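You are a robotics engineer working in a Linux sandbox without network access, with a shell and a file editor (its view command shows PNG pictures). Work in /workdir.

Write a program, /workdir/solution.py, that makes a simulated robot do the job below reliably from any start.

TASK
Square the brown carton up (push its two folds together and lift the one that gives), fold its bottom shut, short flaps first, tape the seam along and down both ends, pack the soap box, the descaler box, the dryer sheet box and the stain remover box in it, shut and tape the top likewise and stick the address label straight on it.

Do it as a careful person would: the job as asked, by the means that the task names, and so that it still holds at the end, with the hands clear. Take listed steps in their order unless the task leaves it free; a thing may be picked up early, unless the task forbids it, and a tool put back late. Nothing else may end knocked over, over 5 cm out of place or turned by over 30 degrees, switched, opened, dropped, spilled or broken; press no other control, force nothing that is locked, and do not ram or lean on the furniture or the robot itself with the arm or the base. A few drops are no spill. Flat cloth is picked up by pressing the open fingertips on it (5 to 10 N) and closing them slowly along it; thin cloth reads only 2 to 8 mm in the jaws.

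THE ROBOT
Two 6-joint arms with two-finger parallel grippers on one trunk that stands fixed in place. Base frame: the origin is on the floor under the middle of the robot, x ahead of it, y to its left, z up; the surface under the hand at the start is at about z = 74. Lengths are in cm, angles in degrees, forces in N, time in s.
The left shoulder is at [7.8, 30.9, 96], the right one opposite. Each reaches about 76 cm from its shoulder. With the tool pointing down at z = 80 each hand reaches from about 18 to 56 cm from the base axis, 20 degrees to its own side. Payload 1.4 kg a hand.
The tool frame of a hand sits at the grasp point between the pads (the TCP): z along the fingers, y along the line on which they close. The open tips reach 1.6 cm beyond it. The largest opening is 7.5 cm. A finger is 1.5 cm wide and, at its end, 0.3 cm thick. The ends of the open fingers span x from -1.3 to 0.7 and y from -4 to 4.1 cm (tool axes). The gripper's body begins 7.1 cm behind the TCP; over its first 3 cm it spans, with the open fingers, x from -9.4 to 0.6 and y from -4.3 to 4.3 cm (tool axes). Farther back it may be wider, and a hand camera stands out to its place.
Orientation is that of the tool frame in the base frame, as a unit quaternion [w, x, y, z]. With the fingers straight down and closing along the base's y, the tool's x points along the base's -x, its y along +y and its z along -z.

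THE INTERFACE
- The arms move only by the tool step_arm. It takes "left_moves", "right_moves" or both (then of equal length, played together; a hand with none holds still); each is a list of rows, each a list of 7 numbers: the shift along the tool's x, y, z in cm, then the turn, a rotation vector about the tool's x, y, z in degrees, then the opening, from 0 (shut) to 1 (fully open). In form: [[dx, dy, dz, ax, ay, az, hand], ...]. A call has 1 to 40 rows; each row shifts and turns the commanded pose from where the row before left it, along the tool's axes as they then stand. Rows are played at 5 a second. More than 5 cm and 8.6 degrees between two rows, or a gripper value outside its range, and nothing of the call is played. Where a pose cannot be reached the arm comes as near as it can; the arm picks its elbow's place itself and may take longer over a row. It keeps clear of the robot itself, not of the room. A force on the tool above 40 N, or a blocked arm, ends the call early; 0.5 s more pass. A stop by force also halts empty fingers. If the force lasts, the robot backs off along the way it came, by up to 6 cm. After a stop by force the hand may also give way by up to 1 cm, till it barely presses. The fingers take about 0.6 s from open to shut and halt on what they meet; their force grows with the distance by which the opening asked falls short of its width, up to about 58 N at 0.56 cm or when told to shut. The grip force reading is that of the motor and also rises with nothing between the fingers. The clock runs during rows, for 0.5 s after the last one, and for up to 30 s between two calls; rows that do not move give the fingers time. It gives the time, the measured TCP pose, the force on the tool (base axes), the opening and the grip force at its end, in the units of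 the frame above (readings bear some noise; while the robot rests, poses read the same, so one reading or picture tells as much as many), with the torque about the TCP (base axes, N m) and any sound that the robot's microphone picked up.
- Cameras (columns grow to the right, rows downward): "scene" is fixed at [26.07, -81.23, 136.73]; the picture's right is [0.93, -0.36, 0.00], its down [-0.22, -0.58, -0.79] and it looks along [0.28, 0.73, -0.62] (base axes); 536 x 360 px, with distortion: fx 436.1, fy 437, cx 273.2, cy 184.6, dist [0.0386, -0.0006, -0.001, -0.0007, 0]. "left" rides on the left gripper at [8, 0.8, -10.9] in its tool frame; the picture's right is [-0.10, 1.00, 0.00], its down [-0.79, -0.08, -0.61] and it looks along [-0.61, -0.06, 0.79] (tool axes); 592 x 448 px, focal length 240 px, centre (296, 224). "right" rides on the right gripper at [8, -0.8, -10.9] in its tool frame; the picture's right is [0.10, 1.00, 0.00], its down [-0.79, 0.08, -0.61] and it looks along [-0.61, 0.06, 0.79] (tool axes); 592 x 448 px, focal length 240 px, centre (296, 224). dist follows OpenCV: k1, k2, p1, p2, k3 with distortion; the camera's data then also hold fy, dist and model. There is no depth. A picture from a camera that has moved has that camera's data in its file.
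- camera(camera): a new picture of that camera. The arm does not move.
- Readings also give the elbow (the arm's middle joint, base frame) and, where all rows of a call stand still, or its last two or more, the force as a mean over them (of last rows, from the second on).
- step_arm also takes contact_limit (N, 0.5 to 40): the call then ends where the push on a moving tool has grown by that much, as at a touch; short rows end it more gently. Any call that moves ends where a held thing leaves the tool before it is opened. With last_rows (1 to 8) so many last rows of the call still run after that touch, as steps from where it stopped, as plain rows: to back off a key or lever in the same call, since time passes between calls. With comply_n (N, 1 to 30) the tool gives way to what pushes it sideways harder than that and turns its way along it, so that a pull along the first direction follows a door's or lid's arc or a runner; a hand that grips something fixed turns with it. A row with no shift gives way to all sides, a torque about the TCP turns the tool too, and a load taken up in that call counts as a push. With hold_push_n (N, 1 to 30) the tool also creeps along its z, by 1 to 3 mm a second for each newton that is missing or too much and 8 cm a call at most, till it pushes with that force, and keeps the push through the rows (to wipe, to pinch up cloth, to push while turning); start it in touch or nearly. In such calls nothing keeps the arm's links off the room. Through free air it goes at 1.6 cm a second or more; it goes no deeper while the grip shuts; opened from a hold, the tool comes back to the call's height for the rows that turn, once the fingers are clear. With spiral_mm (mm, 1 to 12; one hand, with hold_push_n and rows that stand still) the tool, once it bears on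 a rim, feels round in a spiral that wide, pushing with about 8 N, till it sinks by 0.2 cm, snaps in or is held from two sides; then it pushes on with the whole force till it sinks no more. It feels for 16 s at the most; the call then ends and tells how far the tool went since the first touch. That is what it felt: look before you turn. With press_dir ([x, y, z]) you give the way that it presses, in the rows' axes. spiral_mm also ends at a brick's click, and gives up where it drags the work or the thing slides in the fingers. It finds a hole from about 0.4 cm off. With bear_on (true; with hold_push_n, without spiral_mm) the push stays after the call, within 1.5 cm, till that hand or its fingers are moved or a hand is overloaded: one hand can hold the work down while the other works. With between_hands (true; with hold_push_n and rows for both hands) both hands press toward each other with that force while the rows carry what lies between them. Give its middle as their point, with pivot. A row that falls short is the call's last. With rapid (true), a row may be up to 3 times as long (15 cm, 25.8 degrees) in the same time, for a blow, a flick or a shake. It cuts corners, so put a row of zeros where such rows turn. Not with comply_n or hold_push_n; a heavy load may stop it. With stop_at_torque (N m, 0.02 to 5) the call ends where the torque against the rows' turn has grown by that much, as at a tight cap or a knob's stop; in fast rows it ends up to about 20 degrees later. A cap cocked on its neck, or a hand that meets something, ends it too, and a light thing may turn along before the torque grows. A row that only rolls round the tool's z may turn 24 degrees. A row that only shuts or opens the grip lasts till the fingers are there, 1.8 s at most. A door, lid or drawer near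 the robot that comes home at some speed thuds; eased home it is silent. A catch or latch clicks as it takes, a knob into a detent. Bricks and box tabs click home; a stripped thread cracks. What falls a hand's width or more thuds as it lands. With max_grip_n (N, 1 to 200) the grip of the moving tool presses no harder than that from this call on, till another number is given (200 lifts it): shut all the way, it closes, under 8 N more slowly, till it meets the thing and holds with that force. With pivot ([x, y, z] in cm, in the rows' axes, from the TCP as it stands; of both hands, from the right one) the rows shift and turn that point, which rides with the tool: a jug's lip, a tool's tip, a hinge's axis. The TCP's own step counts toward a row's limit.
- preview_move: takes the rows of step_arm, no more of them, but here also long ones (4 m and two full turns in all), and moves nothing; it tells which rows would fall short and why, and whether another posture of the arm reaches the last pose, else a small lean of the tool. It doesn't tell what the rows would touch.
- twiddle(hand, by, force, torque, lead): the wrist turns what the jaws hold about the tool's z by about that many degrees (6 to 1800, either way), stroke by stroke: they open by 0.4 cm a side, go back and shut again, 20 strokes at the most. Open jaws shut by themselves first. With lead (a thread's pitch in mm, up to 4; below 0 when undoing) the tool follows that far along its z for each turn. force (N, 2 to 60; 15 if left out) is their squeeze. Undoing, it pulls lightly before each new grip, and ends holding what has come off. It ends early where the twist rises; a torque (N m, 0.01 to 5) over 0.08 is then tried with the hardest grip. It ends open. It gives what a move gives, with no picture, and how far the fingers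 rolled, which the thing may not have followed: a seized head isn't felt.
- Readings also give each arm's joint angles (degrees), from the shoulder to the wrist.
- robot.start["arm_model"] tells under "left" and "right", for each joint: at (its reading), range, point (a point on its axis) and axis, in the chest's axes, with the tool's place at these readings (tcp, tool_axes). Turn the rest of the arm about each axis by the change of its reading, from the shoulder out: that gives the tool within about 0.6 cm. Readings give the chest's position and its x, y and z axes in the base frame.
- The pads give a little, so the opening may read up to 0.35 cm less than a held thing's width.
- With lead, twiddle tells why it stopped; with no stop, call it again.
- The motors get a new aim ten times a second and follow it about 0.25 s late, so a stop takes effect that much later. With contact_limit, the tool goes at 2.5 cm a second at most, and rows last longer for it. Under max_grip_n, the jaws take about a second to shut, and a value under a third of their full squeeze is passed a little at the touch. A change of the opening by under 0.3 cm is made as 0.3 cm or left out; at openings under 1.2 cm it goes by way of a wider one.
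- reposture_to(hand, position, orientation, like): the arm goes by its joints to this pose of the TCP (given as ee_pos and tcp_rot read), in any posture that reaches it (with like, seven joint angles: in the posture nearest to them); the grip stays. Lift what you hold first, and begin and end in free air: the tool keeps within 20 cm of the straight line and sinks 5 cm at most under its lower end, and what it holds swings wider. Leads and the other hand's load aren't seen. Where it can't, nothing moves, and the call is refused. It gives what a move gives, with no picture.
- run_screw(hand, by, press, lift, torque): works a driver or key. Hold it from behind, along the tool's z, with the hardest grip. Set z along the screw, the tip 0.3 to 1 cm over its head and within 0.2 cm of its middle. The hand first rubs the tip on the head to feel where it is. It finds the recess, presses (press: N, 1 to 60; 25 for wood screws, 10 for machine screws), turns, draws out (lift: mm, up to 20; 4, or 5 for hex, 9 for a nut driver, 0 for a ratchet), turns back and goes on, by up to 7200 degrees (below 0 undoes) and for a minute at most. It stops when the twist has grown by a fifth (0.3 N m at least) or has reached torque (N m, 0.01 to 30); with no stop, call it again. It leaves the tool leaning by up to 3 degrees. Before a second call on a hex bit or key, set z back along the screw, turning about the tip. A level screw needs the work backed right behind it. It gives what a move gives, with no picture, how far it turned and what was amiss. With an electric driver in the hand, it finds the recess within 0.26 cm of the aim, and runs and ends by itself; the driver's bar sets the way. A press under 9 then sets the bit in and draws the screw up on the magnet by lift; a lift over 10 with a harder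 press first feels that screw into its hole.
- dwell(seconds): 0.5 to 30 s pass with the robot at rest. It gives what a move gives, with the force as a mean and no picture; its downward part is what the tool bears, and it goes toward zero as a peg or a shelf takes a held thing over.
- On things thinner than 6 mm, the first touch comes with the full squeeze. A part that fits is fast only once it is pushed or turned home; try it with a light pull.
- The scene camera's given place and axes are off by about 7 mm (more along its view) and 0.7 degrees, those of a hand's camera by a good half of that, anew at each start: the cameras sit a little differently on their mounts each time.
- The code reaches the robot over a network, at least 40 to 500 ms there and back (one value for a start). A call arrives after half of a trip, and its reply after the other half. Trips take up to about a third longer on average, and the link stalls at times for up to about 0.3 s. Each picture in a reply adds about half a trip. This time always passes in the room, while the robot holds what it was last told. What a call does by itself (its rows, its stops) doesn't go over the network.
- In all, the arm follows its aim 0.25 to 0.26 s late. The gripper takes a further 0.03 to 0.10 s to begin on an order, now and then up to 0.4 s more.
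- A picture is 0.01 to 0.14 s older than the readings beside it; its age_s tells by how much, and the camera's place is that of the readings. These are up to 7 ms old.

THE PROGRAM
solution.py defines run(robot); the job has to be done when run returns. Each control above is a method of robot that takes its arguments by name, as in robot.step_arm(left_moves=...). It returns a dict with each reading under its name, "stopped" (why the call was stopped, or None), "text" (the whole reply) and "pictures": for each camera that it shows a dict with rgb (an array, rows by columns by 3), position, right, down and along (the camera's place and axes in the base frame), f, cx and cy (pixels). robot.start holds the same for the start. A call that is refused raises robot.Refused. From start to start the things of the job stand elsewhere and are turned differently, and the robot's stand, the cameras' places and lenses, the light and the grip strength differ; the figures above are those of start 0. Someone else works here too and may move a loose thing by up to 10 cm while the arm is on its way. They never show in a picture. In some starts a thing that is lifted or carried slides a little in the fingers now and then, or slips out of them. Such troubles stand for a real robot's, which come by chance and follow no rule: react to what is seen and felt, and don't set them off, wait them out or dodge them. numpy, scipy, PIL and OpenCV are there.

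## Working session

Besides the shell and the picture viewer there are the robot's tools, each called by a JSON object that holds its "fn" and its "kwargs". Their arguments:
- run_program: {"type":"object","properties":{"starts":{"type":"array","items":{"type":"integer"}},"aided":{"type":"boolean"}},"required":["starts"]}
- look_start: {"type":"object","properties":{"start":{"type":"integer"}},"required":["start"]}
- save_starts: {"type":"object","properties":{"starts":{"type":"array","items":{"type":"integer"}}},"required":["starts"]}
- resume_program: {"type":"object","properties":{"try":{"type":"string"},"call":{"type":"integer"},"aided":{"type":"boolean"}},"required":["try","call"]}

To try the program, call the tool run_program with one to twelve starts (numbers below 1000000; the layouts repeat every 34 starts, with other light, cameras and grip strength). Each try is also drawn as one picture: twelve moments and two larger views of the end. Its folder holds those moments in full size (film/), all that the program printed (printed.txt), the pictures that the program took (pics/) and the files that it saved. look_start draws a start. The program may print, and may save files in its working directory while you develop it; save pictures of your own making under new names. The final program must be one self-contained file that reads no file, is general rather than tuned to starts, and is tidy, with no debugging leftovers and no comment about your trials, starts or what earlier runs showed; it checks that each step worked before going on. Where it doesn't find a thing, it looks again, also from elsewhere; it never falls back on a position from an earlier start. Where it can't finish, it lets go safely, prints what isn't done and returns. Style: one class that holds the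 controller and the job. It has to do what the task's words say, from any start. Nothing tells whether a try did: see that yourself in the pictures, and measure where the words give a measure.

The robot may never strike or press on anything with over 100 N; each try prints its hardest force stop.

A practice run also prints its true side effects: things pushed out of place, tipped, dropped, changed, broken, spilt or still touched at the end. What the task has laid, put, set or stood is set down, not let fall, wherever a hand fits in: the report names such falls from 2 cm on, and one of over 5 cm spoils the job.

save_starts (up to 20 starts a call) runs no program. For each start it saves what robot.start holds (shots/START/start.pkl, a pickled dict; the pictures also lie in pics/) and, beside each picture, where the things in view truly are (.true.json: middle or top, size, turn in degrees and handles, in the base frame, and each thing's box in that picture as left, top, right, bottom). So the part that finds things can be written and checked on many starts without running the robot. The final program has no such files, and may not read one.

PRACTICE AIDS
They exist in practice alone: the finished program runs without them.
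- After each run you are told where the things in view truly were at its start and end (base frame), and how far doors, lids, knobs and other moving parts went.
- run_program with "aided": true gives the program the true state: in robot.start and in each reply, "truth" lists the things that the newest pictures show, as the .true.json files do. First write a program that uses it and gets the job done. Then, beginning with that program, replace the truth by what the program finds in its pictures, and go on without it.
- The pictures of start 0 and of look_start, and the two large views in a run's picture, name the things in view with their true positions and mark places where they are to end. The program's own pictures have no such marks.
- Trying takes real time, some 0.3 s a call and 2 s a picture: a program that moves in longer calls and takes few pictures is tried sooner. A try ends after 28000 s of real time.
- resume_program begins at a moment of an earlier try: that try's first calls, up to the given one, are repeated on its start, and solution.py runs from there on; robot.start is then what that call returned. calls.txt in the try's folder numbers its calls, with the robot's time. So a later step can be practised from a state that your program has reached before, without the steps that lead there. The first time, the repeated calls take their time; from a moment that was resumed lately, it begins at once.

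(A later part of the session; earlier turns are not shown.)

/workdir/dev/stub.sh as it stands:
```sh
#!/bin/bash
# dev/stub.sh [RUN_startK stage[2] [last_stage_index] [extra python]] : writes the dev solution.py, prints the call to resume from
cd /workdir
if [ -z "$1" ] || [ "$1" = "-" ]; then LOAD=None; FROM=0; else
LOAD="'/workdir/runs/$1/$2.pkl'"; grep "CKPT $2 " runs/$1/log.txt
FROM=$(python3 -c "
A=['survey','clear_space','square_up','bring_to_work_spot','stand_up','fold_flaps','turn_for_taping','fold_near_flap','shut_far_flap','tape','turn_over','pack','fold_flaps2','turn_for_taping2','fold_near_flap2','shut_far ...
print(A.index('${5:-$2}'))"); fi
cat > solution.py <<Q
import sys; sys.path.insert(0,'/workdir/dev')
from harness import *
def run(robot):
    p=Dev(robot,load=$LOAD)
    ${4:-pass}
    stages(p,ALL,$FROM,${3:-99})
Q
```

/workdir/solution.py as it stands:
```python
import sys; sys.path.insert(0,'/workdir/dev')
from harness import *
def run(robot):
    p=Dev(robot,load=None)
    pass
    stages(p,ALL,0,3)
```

```bash
cd /workdir && sed -n 495,835p src/e_job.py
```

```text
        self.press_long_flaps(-1.2)
        self.move(right=[(self.tip(RIGHT) + Z, self.pose(RIGHT)[1]), (self.at(-6, 6, 7), None)], step=2)
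        self.set_carton(upper=SHUT)

    def press_long_flaps(self, v):
        """Come down on the long flaps with the left hand's jaws across the seam, starting so far to the near side."""
        across, aside = self.axes @ down(180, 42), ZERO
        self.move(left=(self.at(8, v, 8.5), across, 1))
        self.reach(LEFT, (self.at(HOLD, v, 6.5),))
        for shift, height, opening, force in ((0.8, 4.4, 1, 1), (0.4, 3.4, 1, 4), (0, 2.2, 0.85, 8), (0, 0.9, 0.45, 16)):
            goal = self.at(HOLD, shift * v, height)
            self.move(left=(*pushing(LEFT, goal + aside, across, -force * (Z + 0.2 * self.axes[:, 0]), max_lag=11), opening), step=1, wait=1)
            aside = aside + 0.8 * self.axes[:, 1] * ((goal - self.tip(LEFT)) @ self.axes[:, 1])

    # ------------------------------------------------------------------ taping

    def set_gun(self, x, y, yaw):
        """Note where the gun's roll lies and the heading from its handle to its head."""
        self.gun = vec(x, y, yaw)
        for name, (middle, half) in GUN_PARTS.items():
            self.obstacles[name] = (*self.on_gun(middle), half)

    def on_gun(self, point, axes=np.eye(3), pose=None):
        """A point and axes of the lying gun, in the base frame."""
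        x, y, yaw = self.gun if pose is None else pose
        frame = rot(Z, yaw)
        return vec(x, y, TABLE + GUN_HEIGHT) + (point - ROLL) @ frame.T, frame @ axes

    def gun_trouble(self, grip, pose):
        """How awkward it is for the right hand to take the lying gun in this grip; inf where it cannot."""
        p, axes = self.on_gun(*GUN_GRIPS[grip], pose)
        q, margin = self.posture(RIGHT, p, axes)
        margin = min(margin, *[self.posture(RIGHT, near, axes)[1] + 4 for near in (p - 6 * axes[:, 2], p + 8 * Z)])
        gap = self.clearance(RIGHT, q, 1, (*GUN_PARTS, 'table', 'arm')) if margin > 4 else 0
        balls, others = self.on_gun(GUN_BALLS[:, :3], pose=pose)[0], [box for name, box in self.obstacles.items() if name not in GUN_PARTS]
        room, past_carton = ((box_distance(balls, *boxes) - GUN_BALLS[:, 3]).min() for boxes in (others, [self.obstacles['carton']]))
        if gap < 0.5 or (past_carton < 2 and pose is not self.gun):
            return np.inf
        nearness = 2 * max(0, 2.5 - room)**2 + 2 * max(0, 4.5 - past_carton)**2 + 2 * max(0, 3 - gap)**2
        return 0.02 * max(0, 18 - margin)**2 + nearness + 60 * (1 - self.table_round(pose, 6))

    def table_round(self, place, radius):
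        """The share of a circle round this place that lies on the table."""
        return sample(self.on_table, (place + radius * RING - GRID[0, 0])[:, 1::-1]).mean()

    def plan_gun_way(self, arrival):
        """The easiest way to move the lying gun, as a list of (grip, pose); arrival gives the cost of ending so."""
        turns = round(360 / GUN_STEP[2])
        x, y, yaw = map(round, (self.gun - self.gun_home) / GUN_STEP)
        first, troubles = (x, y, yaw % turns), {}
        queue = [(6 * self.misses[grip]**2, False, [(grip, *first)]) for grip in range(len(GUN_GRIPS))]
        heapq.heapify(queue)

        def held(node):
            return node[0], self.gun if node[1:] == first else self.gun_home + GUN_STEP * node[1:]

        while queue:
            cost, arrived, way = heapq.heappop(queue)
            grip, x, y, yaw = node = way[-1]
            if arrived:
                return [held(node) for node in way]
            if node in troubles:
                continue
            trouble = troubles[node] = self.gun_trouble(*held(node))
            if trouble == np.inf:
                continue
            cost += trouble * (0.5 if len(way) > 1 and way[-2][0] == grip else 2)
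            steps = [((i * i + j * j + k * k)**0.5 * (1.3 if grip else 1), (grip, x + i, y + j, (yaw + k) % turns))
                     for i, j, k in product((-1, 0, 1), repeat=3)]
            for more, onward in steps + [(9 + trouble, (other, x, y, yaw)) for other in range(len(GUN_GRIPS))]:
                if onward not in troubles:
                    heapq.heappush(queue, (cost + more, False, way + [onward]))
            if (more := arrival(*held(node))) < np.inf:
                heapq.heappush(queue, (cost + more + trouble, True, way))
        raise RuntimeError('the tape gun is out of reach')

    def gun_aim(self, roller, gun_axes, force=ZERO, borne=1):
        """Aim for the roller of the held gun; the hand bears this share of its weight."""
        axes = gun_axes @ self.held_gun.T
        weight = Z * GUN_WEIGHT * borne
        return pushing(RIGHT, roller, axes, force + weight, np.cross(gun_axes @ (GUN_MASS_CENTRE - ROLLER), weight), self.roller)

    def over_table(self, rise, borne=1):
        """Aim that holds the gun flat, so high over where it is noted to lie."""
        return self.gun_aim(*self.on_gun(ROLLER + rise * Z), borne=borne)

    def grasp_gun(self, grip):
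        """Look at the gun from close by and take its handle. False if it lies elsewhere or was missed."""
        point, tool = GUN_GRIPS[grip]
        expected, (p, axes) = self.gun, self.on_gun(point, tool)
        above = self.choose(RIGHT, [(0.3 * (10 - back) + 0.2 * abs(aside), p - back * axes[:, 2] + aside * axes[:, 0])
                                  for back in (10, 8, 6) for aside in (0, 3, -3)], lambda p: [(p, axes, 1)], GUN_PARTS)
        self.travel(RIGHT, above, axes, 1)
        self.see_gun()
        if not self.gun_moved:
            self.gun_home = self.gun
        if norm(wrap(self.gun - expected) / GUN_STEP) > 0.7:
            return False
        p, axes = self.on_gun(point, tool)
        if self.reach(RIGHT, (p - 5 * axes[:, 2], axes), (p, None), within=1.5):
            self.grip(RIGHT, 0, max_grip_n=200)
        self.gun_moved, self.held_gun = True, tool.T
        self.roller = self.held_gun @ (ROLLER - point) + TIP
        if 1.7 < self.gap(RIGHT) < 2.7:
            self.load[RIGHT] = np.column_stack([(GUN_BALLS[:, :3] - ROLLER) @ self.held_gun.T + self.roller, GUN_BALLS[:, 3]])
            return True
        self.misses[grip] += 1
        self.release_gun()
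        return False

    def release_gun(self):
        self.load[RIGHT] = EMPTY
        self.set_gun(*self.gun)
        self.grip(RIGHT, 1)
        self.move(right=(self.tip(RIGHT) + 7 * Z, None))

    def lay_gun_down(self):
        self.move(right=[self.over_table(0.5), self.over_table(0, 0)], point=self.roller, step=1, wait=2)
        self.release_gun()

    def bring_gun(self, arrival):
        """Move the gun, close over the table and changing grips as needed, to where arrival is cheapest; it ends in the hand."""
        for attempt in range(12):
            way = self.plan_gun_way(arrival)
            grip, aims = way[0][0], []
            self.trace('gun way ' + ' '.join(f'{g}:{pose}' for (g, pose), (h, _) in zip(way, way[1:] + [(-1, 0)]) if g != h))
            if not self.grasp_gun(grip):
                continue
            leg = list(takewhile(lambda held: held[0] == grip, way))
            for _, pose in leg:
                self.set_gun(*pose)
                aims.append(self.over_table(0.3, 0.7) if grip else self.over_table(2.5))
            try:
                self.move(right=aims, point=self.roller, step=2.5, turn=5, wait=1)
            except Lost:
                self.find_gun()
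                continue
            if len(leg) == len(way):
                return
            self.lay_gun_down()
        raise RuntimeError('the tape gun could not be taken')

    def take_gun(self):
        """Bring the gun beside the carton's right end and stand it up there, its roller in the left camera's sight."""
        start = self.at(-HALF_LONG - 6, 0, 3), working_gun(heading(self.axes[:, 0]), 25)

        def arrival(grip, pose):
            if grip or (norm(self.on_gun(GUN_BALLS[:, :3], pose=pose)[0][:, :2] - self.spot) - GUN_BALLS[:, 3]).min() < 16:
                return np.inf
            way = 0.3 * abs(wrap(pose[2] - heading(start[1][:, 2]))) + 0.5 * norm((self.on_gun(GUN_GRIPS[0][0], pose=pose)[0] - start[0])[:2])
            return way + 30 * (1 - self.table_round(pose, 15))

        for attempt in range(4):
            self.bring_gun(arrival)
            for name in GUN_PARTS:
                del self.obstacles[name]
            try:
                self.move(right=self.over_table(5), point=self.roller, step=2)
                return self.travel(RIGHT, *self.gun_aim(*start), point=self.roller, speed=0.7)
            except Lost:
                self.find_gun()
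        raise RuntimeError('the tape gun could not be held')

    def put_gun_down(self):
        self.travel(RIGHT, *self.over_table(5), point=self.roller, speed=0.7)
        self.lay_gun_down()

    def roll(self, *way):
        """Lead the roller through (u, w, lean, push along u, push down), making good what the tape holds back."""
        for u, w, lean, along, onto in way:
            goal, push, ahead = self.at(u, 0, LID + w), self.axes[:, 0] * along - Z * onto, self.axes[:, 0]
            free = np.eye(3) - np.outer(push, push) / max(push @ push, 1e-9)
            self.drag = free @ self.drag
            for attempt in range(3):
                aim = self.gun_aim(goal + self.drag, working_gun(heading(ahead), lean), push)
                self.move(right=aim, point=self.roller, step=0.8, wait=1)
                error = goal - self.tip(RIGHT, self.roller)
                self.trace(f'roller error {error @ self.axes}')
                if onto and error[2] > 2 and u < 9:
                    raise RuntimeError('the roller slipped off the carton')
                error = free @ error - ahead * min(0, ahead @ error) * (onto and u < 0)  # never back towards the edge
                self.drag = np.clip(self.drag + 0.7 * error, -3, 3)
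                if norm(error @ self.axes * vec(1, 1.4, 1)) < 0.7:
                    break

    def feel_wall(self, u, *press):
        """Press the roller on the right wall, and learn from where it stops how it sits below the hand."""
        for attempt in range(3):
            self.roll((u, *press))
            late = (self.tip(RIGHT, self.roller) - self.at(u + WALL_GIVE, 0, 0)) @ self.axes[:, 0]
            self.trace(f'late {late:.1f}')
            self.roller = self.roller - np.clip(late, -1.5, 1.5) * self.axes[:, 0] @ self.pose(RIGHT)[1]
            if abs(late) < 0.5:
                return

    def hold_long_flaps(self):
        """See to it that the left hand holds both long flaps shut."""
        for attempt in range(4):
            if norm(self.tip(LEFT) - self.at(HOLD, 0, 0.9)) < 3:
                if self.see_seam():
                    return
                self.move(left=[(self.tip(LEFT) + Z, self.axes @ down(180, 42)), (self.at(8, 0, 9), None, 1)], step=2)
                self.see_carton([LEFT], flaps=[TENT[2:], SHUT[2:]])
            self.travel(LEFT, self.at(8, 0, 10), self.axes @ down(180, 42), 1)
            self.press_long_flaps(0)
        raise RuntimeError('the long flaps did not shut')

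    def tape(self):
        """Tape the upper seam, if need be again and pressing harder, until one strip covers it and both ends."""
        for attempt in range(5):
            self.whole = False
            try:
                self.tape_seam(min(attempt, 2))
            except RuntimeError as trouble:
                self.trace(f'TROUBLE {trouble}')
                self.free_hands(RIGHT, LEFT)
                with suppress(RuntimeError):
                    self.find_gun()
            if self.see_tape() and (self.whole or attempt > 2):
                return
            if self.strayed(self.taping_spot, TAPE_YAW, 3.5):
                with suppress(RuntimeError):
                    self.shift(self.taping_spot, TAPE_YAW, self.centre[2] - TABLE - 1)
        raise RuntimeError('the tape does not cover the seam and both ends')

    def tape_seam(self, harder):
        """Roll tape up the right end, along the seam and down the left end, and note whether it stayed whole."""
        beside = self.choose(LEFT, [(0.15 * abs(yaw - 132) + 0.1 * abs(tilt - 60), self.axes @ down(yaw, tilt, -60))
                                  for yaw in (132, 140, 148, 156) for tilt in (60, 66)],
                           lambda axes: [(self.at(7, -5.6, w), axes, 0) for w in (4, 0.8)], ('carton', 'arm'))
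        wall, side, top = HALF_LONG + 1.45, 6.5 + harder, 10 + harder / 2
        self.take_gun()
        self.hold_long_flaps()
        self.drag, self.heard = ZERO, ''
        for look in range(3):
            self.roll((-wall - 3, 3, 25, 0, 0))
            offset = self.see_roller()
            self.roller = self.roller + offset * self.axes[:, 1] @ self.pose(RIGHT)[1]
            if abs(offset) < 0.8:
                break
        self.roll((-wall - 4, -3, 8, 0, 0))
        for force in (side, side + 2):
            self.roll((-wall - 1, -4.7, 4, 0, 0))
            self.feel_wall(-wall, -4.7, 4, force, 0)
            self.roll((-wall, -3, 7, force, 0))
            if 'rip' in self.heard:
                break
        else:
            raise RuntimeError('the tape did not stick')
        self.trace(f'wall {(self.tip(RIGHT, self.roller) - self.at(-wall, 0, 0)) @ self.axes[:, 0]:.1f}')
        self.roll((-wall, -1.5, 15, force, 0), (-wall, -1, 18, 1, 0), (-wall, 2.2, 25, 0, 0), (-9.6, 2.2, 25, 0, 0),
                  (-9.6, 1.3, 25, 0, top - 1), (-7.5, 1.3, 25, 0, top), (-5, 1.3, 25, 0, top), (-5, 1.3, 25, 0, 6))
        self.move(left=[(self.at(HOLD, 0, 1.2), self.axes @ down(180, 42)), (self.at(9.5, 0, 2.4), None), (self.at(17, -2, 3.5), None, 0)], step=2)
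        self.travel(LEFT, self.at(7, -5.6, 4), beside)
        self.move(left=[(self.at(7, -5.6, 1.5), None), pushing(LEFT, self.at(7, -5.6, 0.8), beside, -11 * Z, max_lag=11)], step=1, wait=1)
        self.roll((-5, 1.3, 25, 0, top), (-1, 1.3, 36, 0, top), (3, 1.3, 44, 0, top), (7, 1.3, 48, 0, top), (9.7, 1.3, 48, 0, top - 1), (9.9, 1.3, 48, 0, 2),
                  (wall + 0.7, 1, 50, 0, 0), (wall + 0.7, -1.2, 53, 0, 0), *[(wall, w, 53, -side, 0) for w in (-1.2, -2.5, -3.8)])
        self.whole = 'snap' not in self.heard
        self.roll((wall, -5, 53, -side, 0))
        self.drag = ZERO
        self.roll((wall, -5, 53, -1, 0), (wall + 2, -5, 50, 0, 0), (wall + 10, -4, 42, 0, 0), (wall + 7, 2, 40, 0, 0), (wall - 2, 5, 35, 0, 0))
        self.move(left=[(self.at(7, -5.6, 0.8), beside), (self.at(7, -5.6, 2.6), None)], step=1, wait=1)
        self.move(left=(self.at(12, -10, 6), None))
        self.trace(f'tape [whole {self.whole}')
        self.put_gun_down()

    # ------------------------------------------------------------------ turning over

    def carry(self, way, overhang=0):
        """Take the carton between the fingertips, by its short walls, and lead it through the states
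        (middle between the tips, yaw, turn of the hands about that line, squeeze, push down)."""
        sides, tools, fix = {LEFT: 1, RIGHT: -1}, {}, {LEFT: ZERO, RIGHT: ZERO}

        def place(hand, middle, yaw, out=0):
            under = max(0, -sides[hand] * overhang)  # under a wall that leans over, the tip sits higher and comes from farther out
            rise = 0.06 * under + max(0, 1.5 * (out - 1.5))
            return middle + rot(Z, yaw) @ X * sides[hand] * (HALF_LONG + 0.7 + out + sin(under) * (rise + out)) + Z * rise

        def hold(hand, tool, middle, yaw, turn, squeeze=0, weight=0, out=0):
            p, axes = place(hand, middle, yaw, out), rot(Z, yaw) @ rot(X, turn) @ tool
            if squeeze:
                p, axes = pushing(hand, p, axes, -rot(Z, yaw) @ X * sides[hand] * squeeze - Z * weight / 2, max_lag=12)
            return p + fix[hand] * bool(squeeze), axes, 0

        def go(*states, step=1):
            """False if a tip is held up or has slipped off its wall."""
            self.move(**{hand: [hold(hand, tools[hand], *state) for state in states] for hand in sides}, step=step, turn=4, wait=1)
            middle, yaw = states[-1][:2]
            errors = {hand: (place(hand, middle, yaw) - self.tip(hand)) @ rot(Z, yaw) for hand in sides}
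            for hand, error in errors.items():
                fix[hand] = np.clip(fix[hand] + 0.5 * rot(Z, yaw) @ (error * vec(0, 1, 1)), -2, 2)
            self.trace(f'carry {errors[LEFT]} {errors[RIGHT]}')
            return errors[LEFT][0] - errors[RIGHT][0] < 3.2 and min(error[2] for error in errors.values()) > -2.5

        first, last = (*way[0][:3], 0, 0), (*way[-1][:3], 0, 0)
        for hand, side in sides.items():
            options = [(0.05 * abs(lean - 42) + 0.03 * abs(ahead) + 0.02 * abs(roll),
                        rot(Y, side * (lean - 0.7 * side * overhang)) @ rot(X, -ahead) @ down(-90, 0, roll))
                       for lean in (42, 34, 50, 58) for ahead in (0, 15, -15, 30, 45, 60) for roll in (0, -25, 25, -50, 50)]
            tests = [(*first, 4), (*last, 4)] + way[::-1]
            tools[hand] = self.choose(hand, options, lambda tool: (hold(hand, tool, *state) for state in tests),
                                      ignore=('carton', 'arm'), room=min(2.5, way[0][0][2] - TABLE - 0.3))
        for hand in sides:
            self.travel(hand, *hold(hand, tools[hand], *first, 4))
        go((*first, 1.5), first, (*first[:3], 2))
        for before, state in zip([first] + way, way):
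            if not go(state, step=max(1, (state[0] - before[0])[2] / 3)):
                last = ((self.tip(LEFT) + self.tip(RIGHT)) / 2, *state[1:3], 0, 0)
                break
        go(last, (*last, 1.5), (*last, 4))

    def shift(self, place, yaw, height):
        """Set the carton down at another place and heading, holding it at this height."""
        start, end, start_yaw = vec(*self.centre[:2], TABLE + height), vec(*place, TABLE + height), heading(self.axes[:, 0])
        way = [(start + (end - start) * t + Z * lift, start_yaw + (yaw - start_yaw) * t, 0, 6)
               for t, lift in ((0, 0), (0.05, 0.7), (0.5, 0.7), (1, 0.7), (1, 0))]
        self.carry(way)
        self.set_carton(vec(*place, self.centre[2]), rot(Z, yaw - start_yaw) @ self.axes)
        self.see_carton()

    def turn_over(self):
        """Lift the carton by the rim of its open end, so that it swings round and hangs with that end up."""
        self.shift(self.spot, FOLD_YAW, 11.5)
        rim = 3.9
        for attempt in range(3):
            yaw, start = heading(self.axes[:, 0]), self.centre + self.axes[:, 2] * (rim if self.upper == OPEN else -rim)
            lowest = CARD + HALF_HIGH + rim
            way = [(start, yaw, -25, 4), (start, yaw, -25, 7), (vec(*start[:2], TABLE + 15.5), yaw, -25, 7)]
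            way += [(vec(*self.spot, TABLE + height), FOLD_YAW, 20, 7, push)
                    for height, push in ((15, 0), (15, 0), (12, 0), (lowest + 0.8, 0), (lowest, 2))]
            self.carry(way)
            self.set_carton(vec(*self.spot, TABLE + lowest - rim), rot(Z, FOLD_YAW), upper=OPEN, lower=SHUT)
            self.see_how_it_lies()
            if self.upper == OPEN and self.axes[2, 2] > 0.5:
                if self.strayed(self.spot, FOLD_YAW, 5):
                    self.shift(self.spot, FOLD_YAW, 8)
                return
        raise RuntimeError('the carton did not turn over')

    # ------------------------------------------------------------------ the boxes
```

```bash
cd /workdir && dev/stub.sh - x 3 && grep -n "" runs/092_start353/printed.txt | tail -60 | cut -c1-220
```

```text
1:FAILED tape the tape does not cover the seam and both ends
```

{"fn": "run_program", "kwargs": {"starts": [389], "aided": true}}

```text
start 389: the program ran to its end; ended at 182 s after 84 calls; force stops 0; side effects: none; picture: runs/096_start389/film.png
truly, at the start (base frame, cm): brown carton middle [40.0, -17.0, 74.2], turned -68.0 degrees; soap box middle [28.0, 8.0, 75.6], turned 99.0 degrees; brown carton inside top [35.9, -18.7, 81.8], turned -68.0 degrees; descaler box middle [39.0, 13.5, 76.1], turned 116.0 degrees; dryer sheet box middle [37.0, 0.8, 75.8], turned -86.0 degrees; stain remover box middle [54.5, -1.3, 75.8], turned 100.0 degrees; address label middle [52.6, 11.5, 81.5], turned -64.0 degrees; brown carton left bottom flap middle [31.0, -17.4, 74.8], turned to 0.0 degrees (shut 90.0, open 0.0); brown carton front bottom flap middle [31.8, -20.4, 74.2], turned to 0.0 degrees (shut 90.0, open 0.0); brown carton left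 wall middle [38.8, -14.2, 74.8], turned to 2.0 degrees (shut 90.0, open 0.0); brown carton back bottom flap middle [37.5, -34.2, 75.1], turned to 0.0 degrees (shut 90.0, open 0.0); brown carton back wall middle [45.7, -30.8, 75.1], turned to 178.0 degrees (shut 90.0, open 0.0); brown carton left top flap middle [46.7, -10.9, 74.8], turned to 0.0 degrees (shut 90.0, open 0.0); brown carton front top flap middle [48.2, -13.6, 74.2], turned to 0.0 degrees (shut 90.0, open 0.0); brown carton back top flap middle [53.9, -27.4, 75.1], turned to 0.0 degrees (shut 90.0, open 0.0); label feeder middle [54.9, 12.6, 77.7], turned -64.0 degrees
truly, at the end (base frame, cm): brown carton middle [39.3, -14.7, 74.2], turned -82.0 degrees; soap box middle [28.0, 8.0, 75.6], turned 99.0 degrees; descaler box middle [39.0, 13.5, 76.1], turned 116.0 degrees; dryer sheet box middle [29.3, 22.8, 75.8], turned 30.0 degrees; stain remover box middle [46.5, 25.2, 75.8], turned 122.0 degrees; address label middle [52.6, 11.5, 81.5], turned -64.0 degrees; brown carton back bottom flap middle [30.6, -16.1, 89.5], turned to 0.1 degrees (shut 90.0, open 0.0); brown carton right bottom flap middle [32.4, -26.5, 81.8], turned to -0.0 degrees (shut 90.0, open 0.0); brown carton back wall middle [39.4, -14.9, 89.5], turned to 90.9 degrees (shut 90.0, open 0.0); brown carton right wall middle [40.8, -25.4, 81.9], turned to 89.1 degrees (shut 90.0, open 0.0); brown carton left bottom flap middle [29.5, -5.3, 81.9], turned to -0.1 degrees (shut 90.0, open 0.0); brown carton left wall middle [37.9, -4.2, 81.9], turned to 89.1 degrees (shut 90.0, open 0.0); brown carton back top flap middle [48.2, -13.7, 89.5], turned to 0.0 degrees (shut 90.0, open 0.0); brown carton right top flap middle [49.2, -24.2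, 81.8], turned to -0.0 degrees (shut 90.0, open 0.0); brown carton left top flap middle [46.4, -3.1, 81.9], turned to 1.0 degrees (shut 90.0, open 0.0); brown carton front bottom flap middle [30.5, -15.9, 74.2], turned to 0.3 degrees (shut 90.0, open 0.0)
truly, parts that move: brown carton left bottom flap turns from 90 (shut) to 0 (open) degrees: 0 at the start, -0.1 to 0 on the way, -0.1 at the end; brown carton front bottom flap turns from 90 (shut) to 0 (open) degrees: 0 at the start, 0 to 0.3 on the way, 0.3 at the end; brown carton left wall turns from 90 (shut) to 0 (open) degrees: 2 at the start, 2 to 135 on the way, 89.1 at the end; brown carton back bottom flap turns from 90 (shut) to 0 (open) degrees: 0 at the start, 0 to 0.1 on the way, 0.1 at the end; brown carton back wall turns from 90 (shut) to 0 (open) degrees: 178 at the start, 45 to 178 on the way, 90.9 at the end; brown carton left top flap turns from 90 (shut) to 0 (open) degrees: 0 at the start, 0 to 1.4 on the way, 1 at the end; brown carton front top flap turns from 90 (shut) to 0 (open) degrees: 0 at the start, 0 to 0 on the way, 0 at the end; brown carton back top flap turns from 90 (shut) to 0 (open) degrees: 0 at the start, 0 to 0 on the way, 0 at the end
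```

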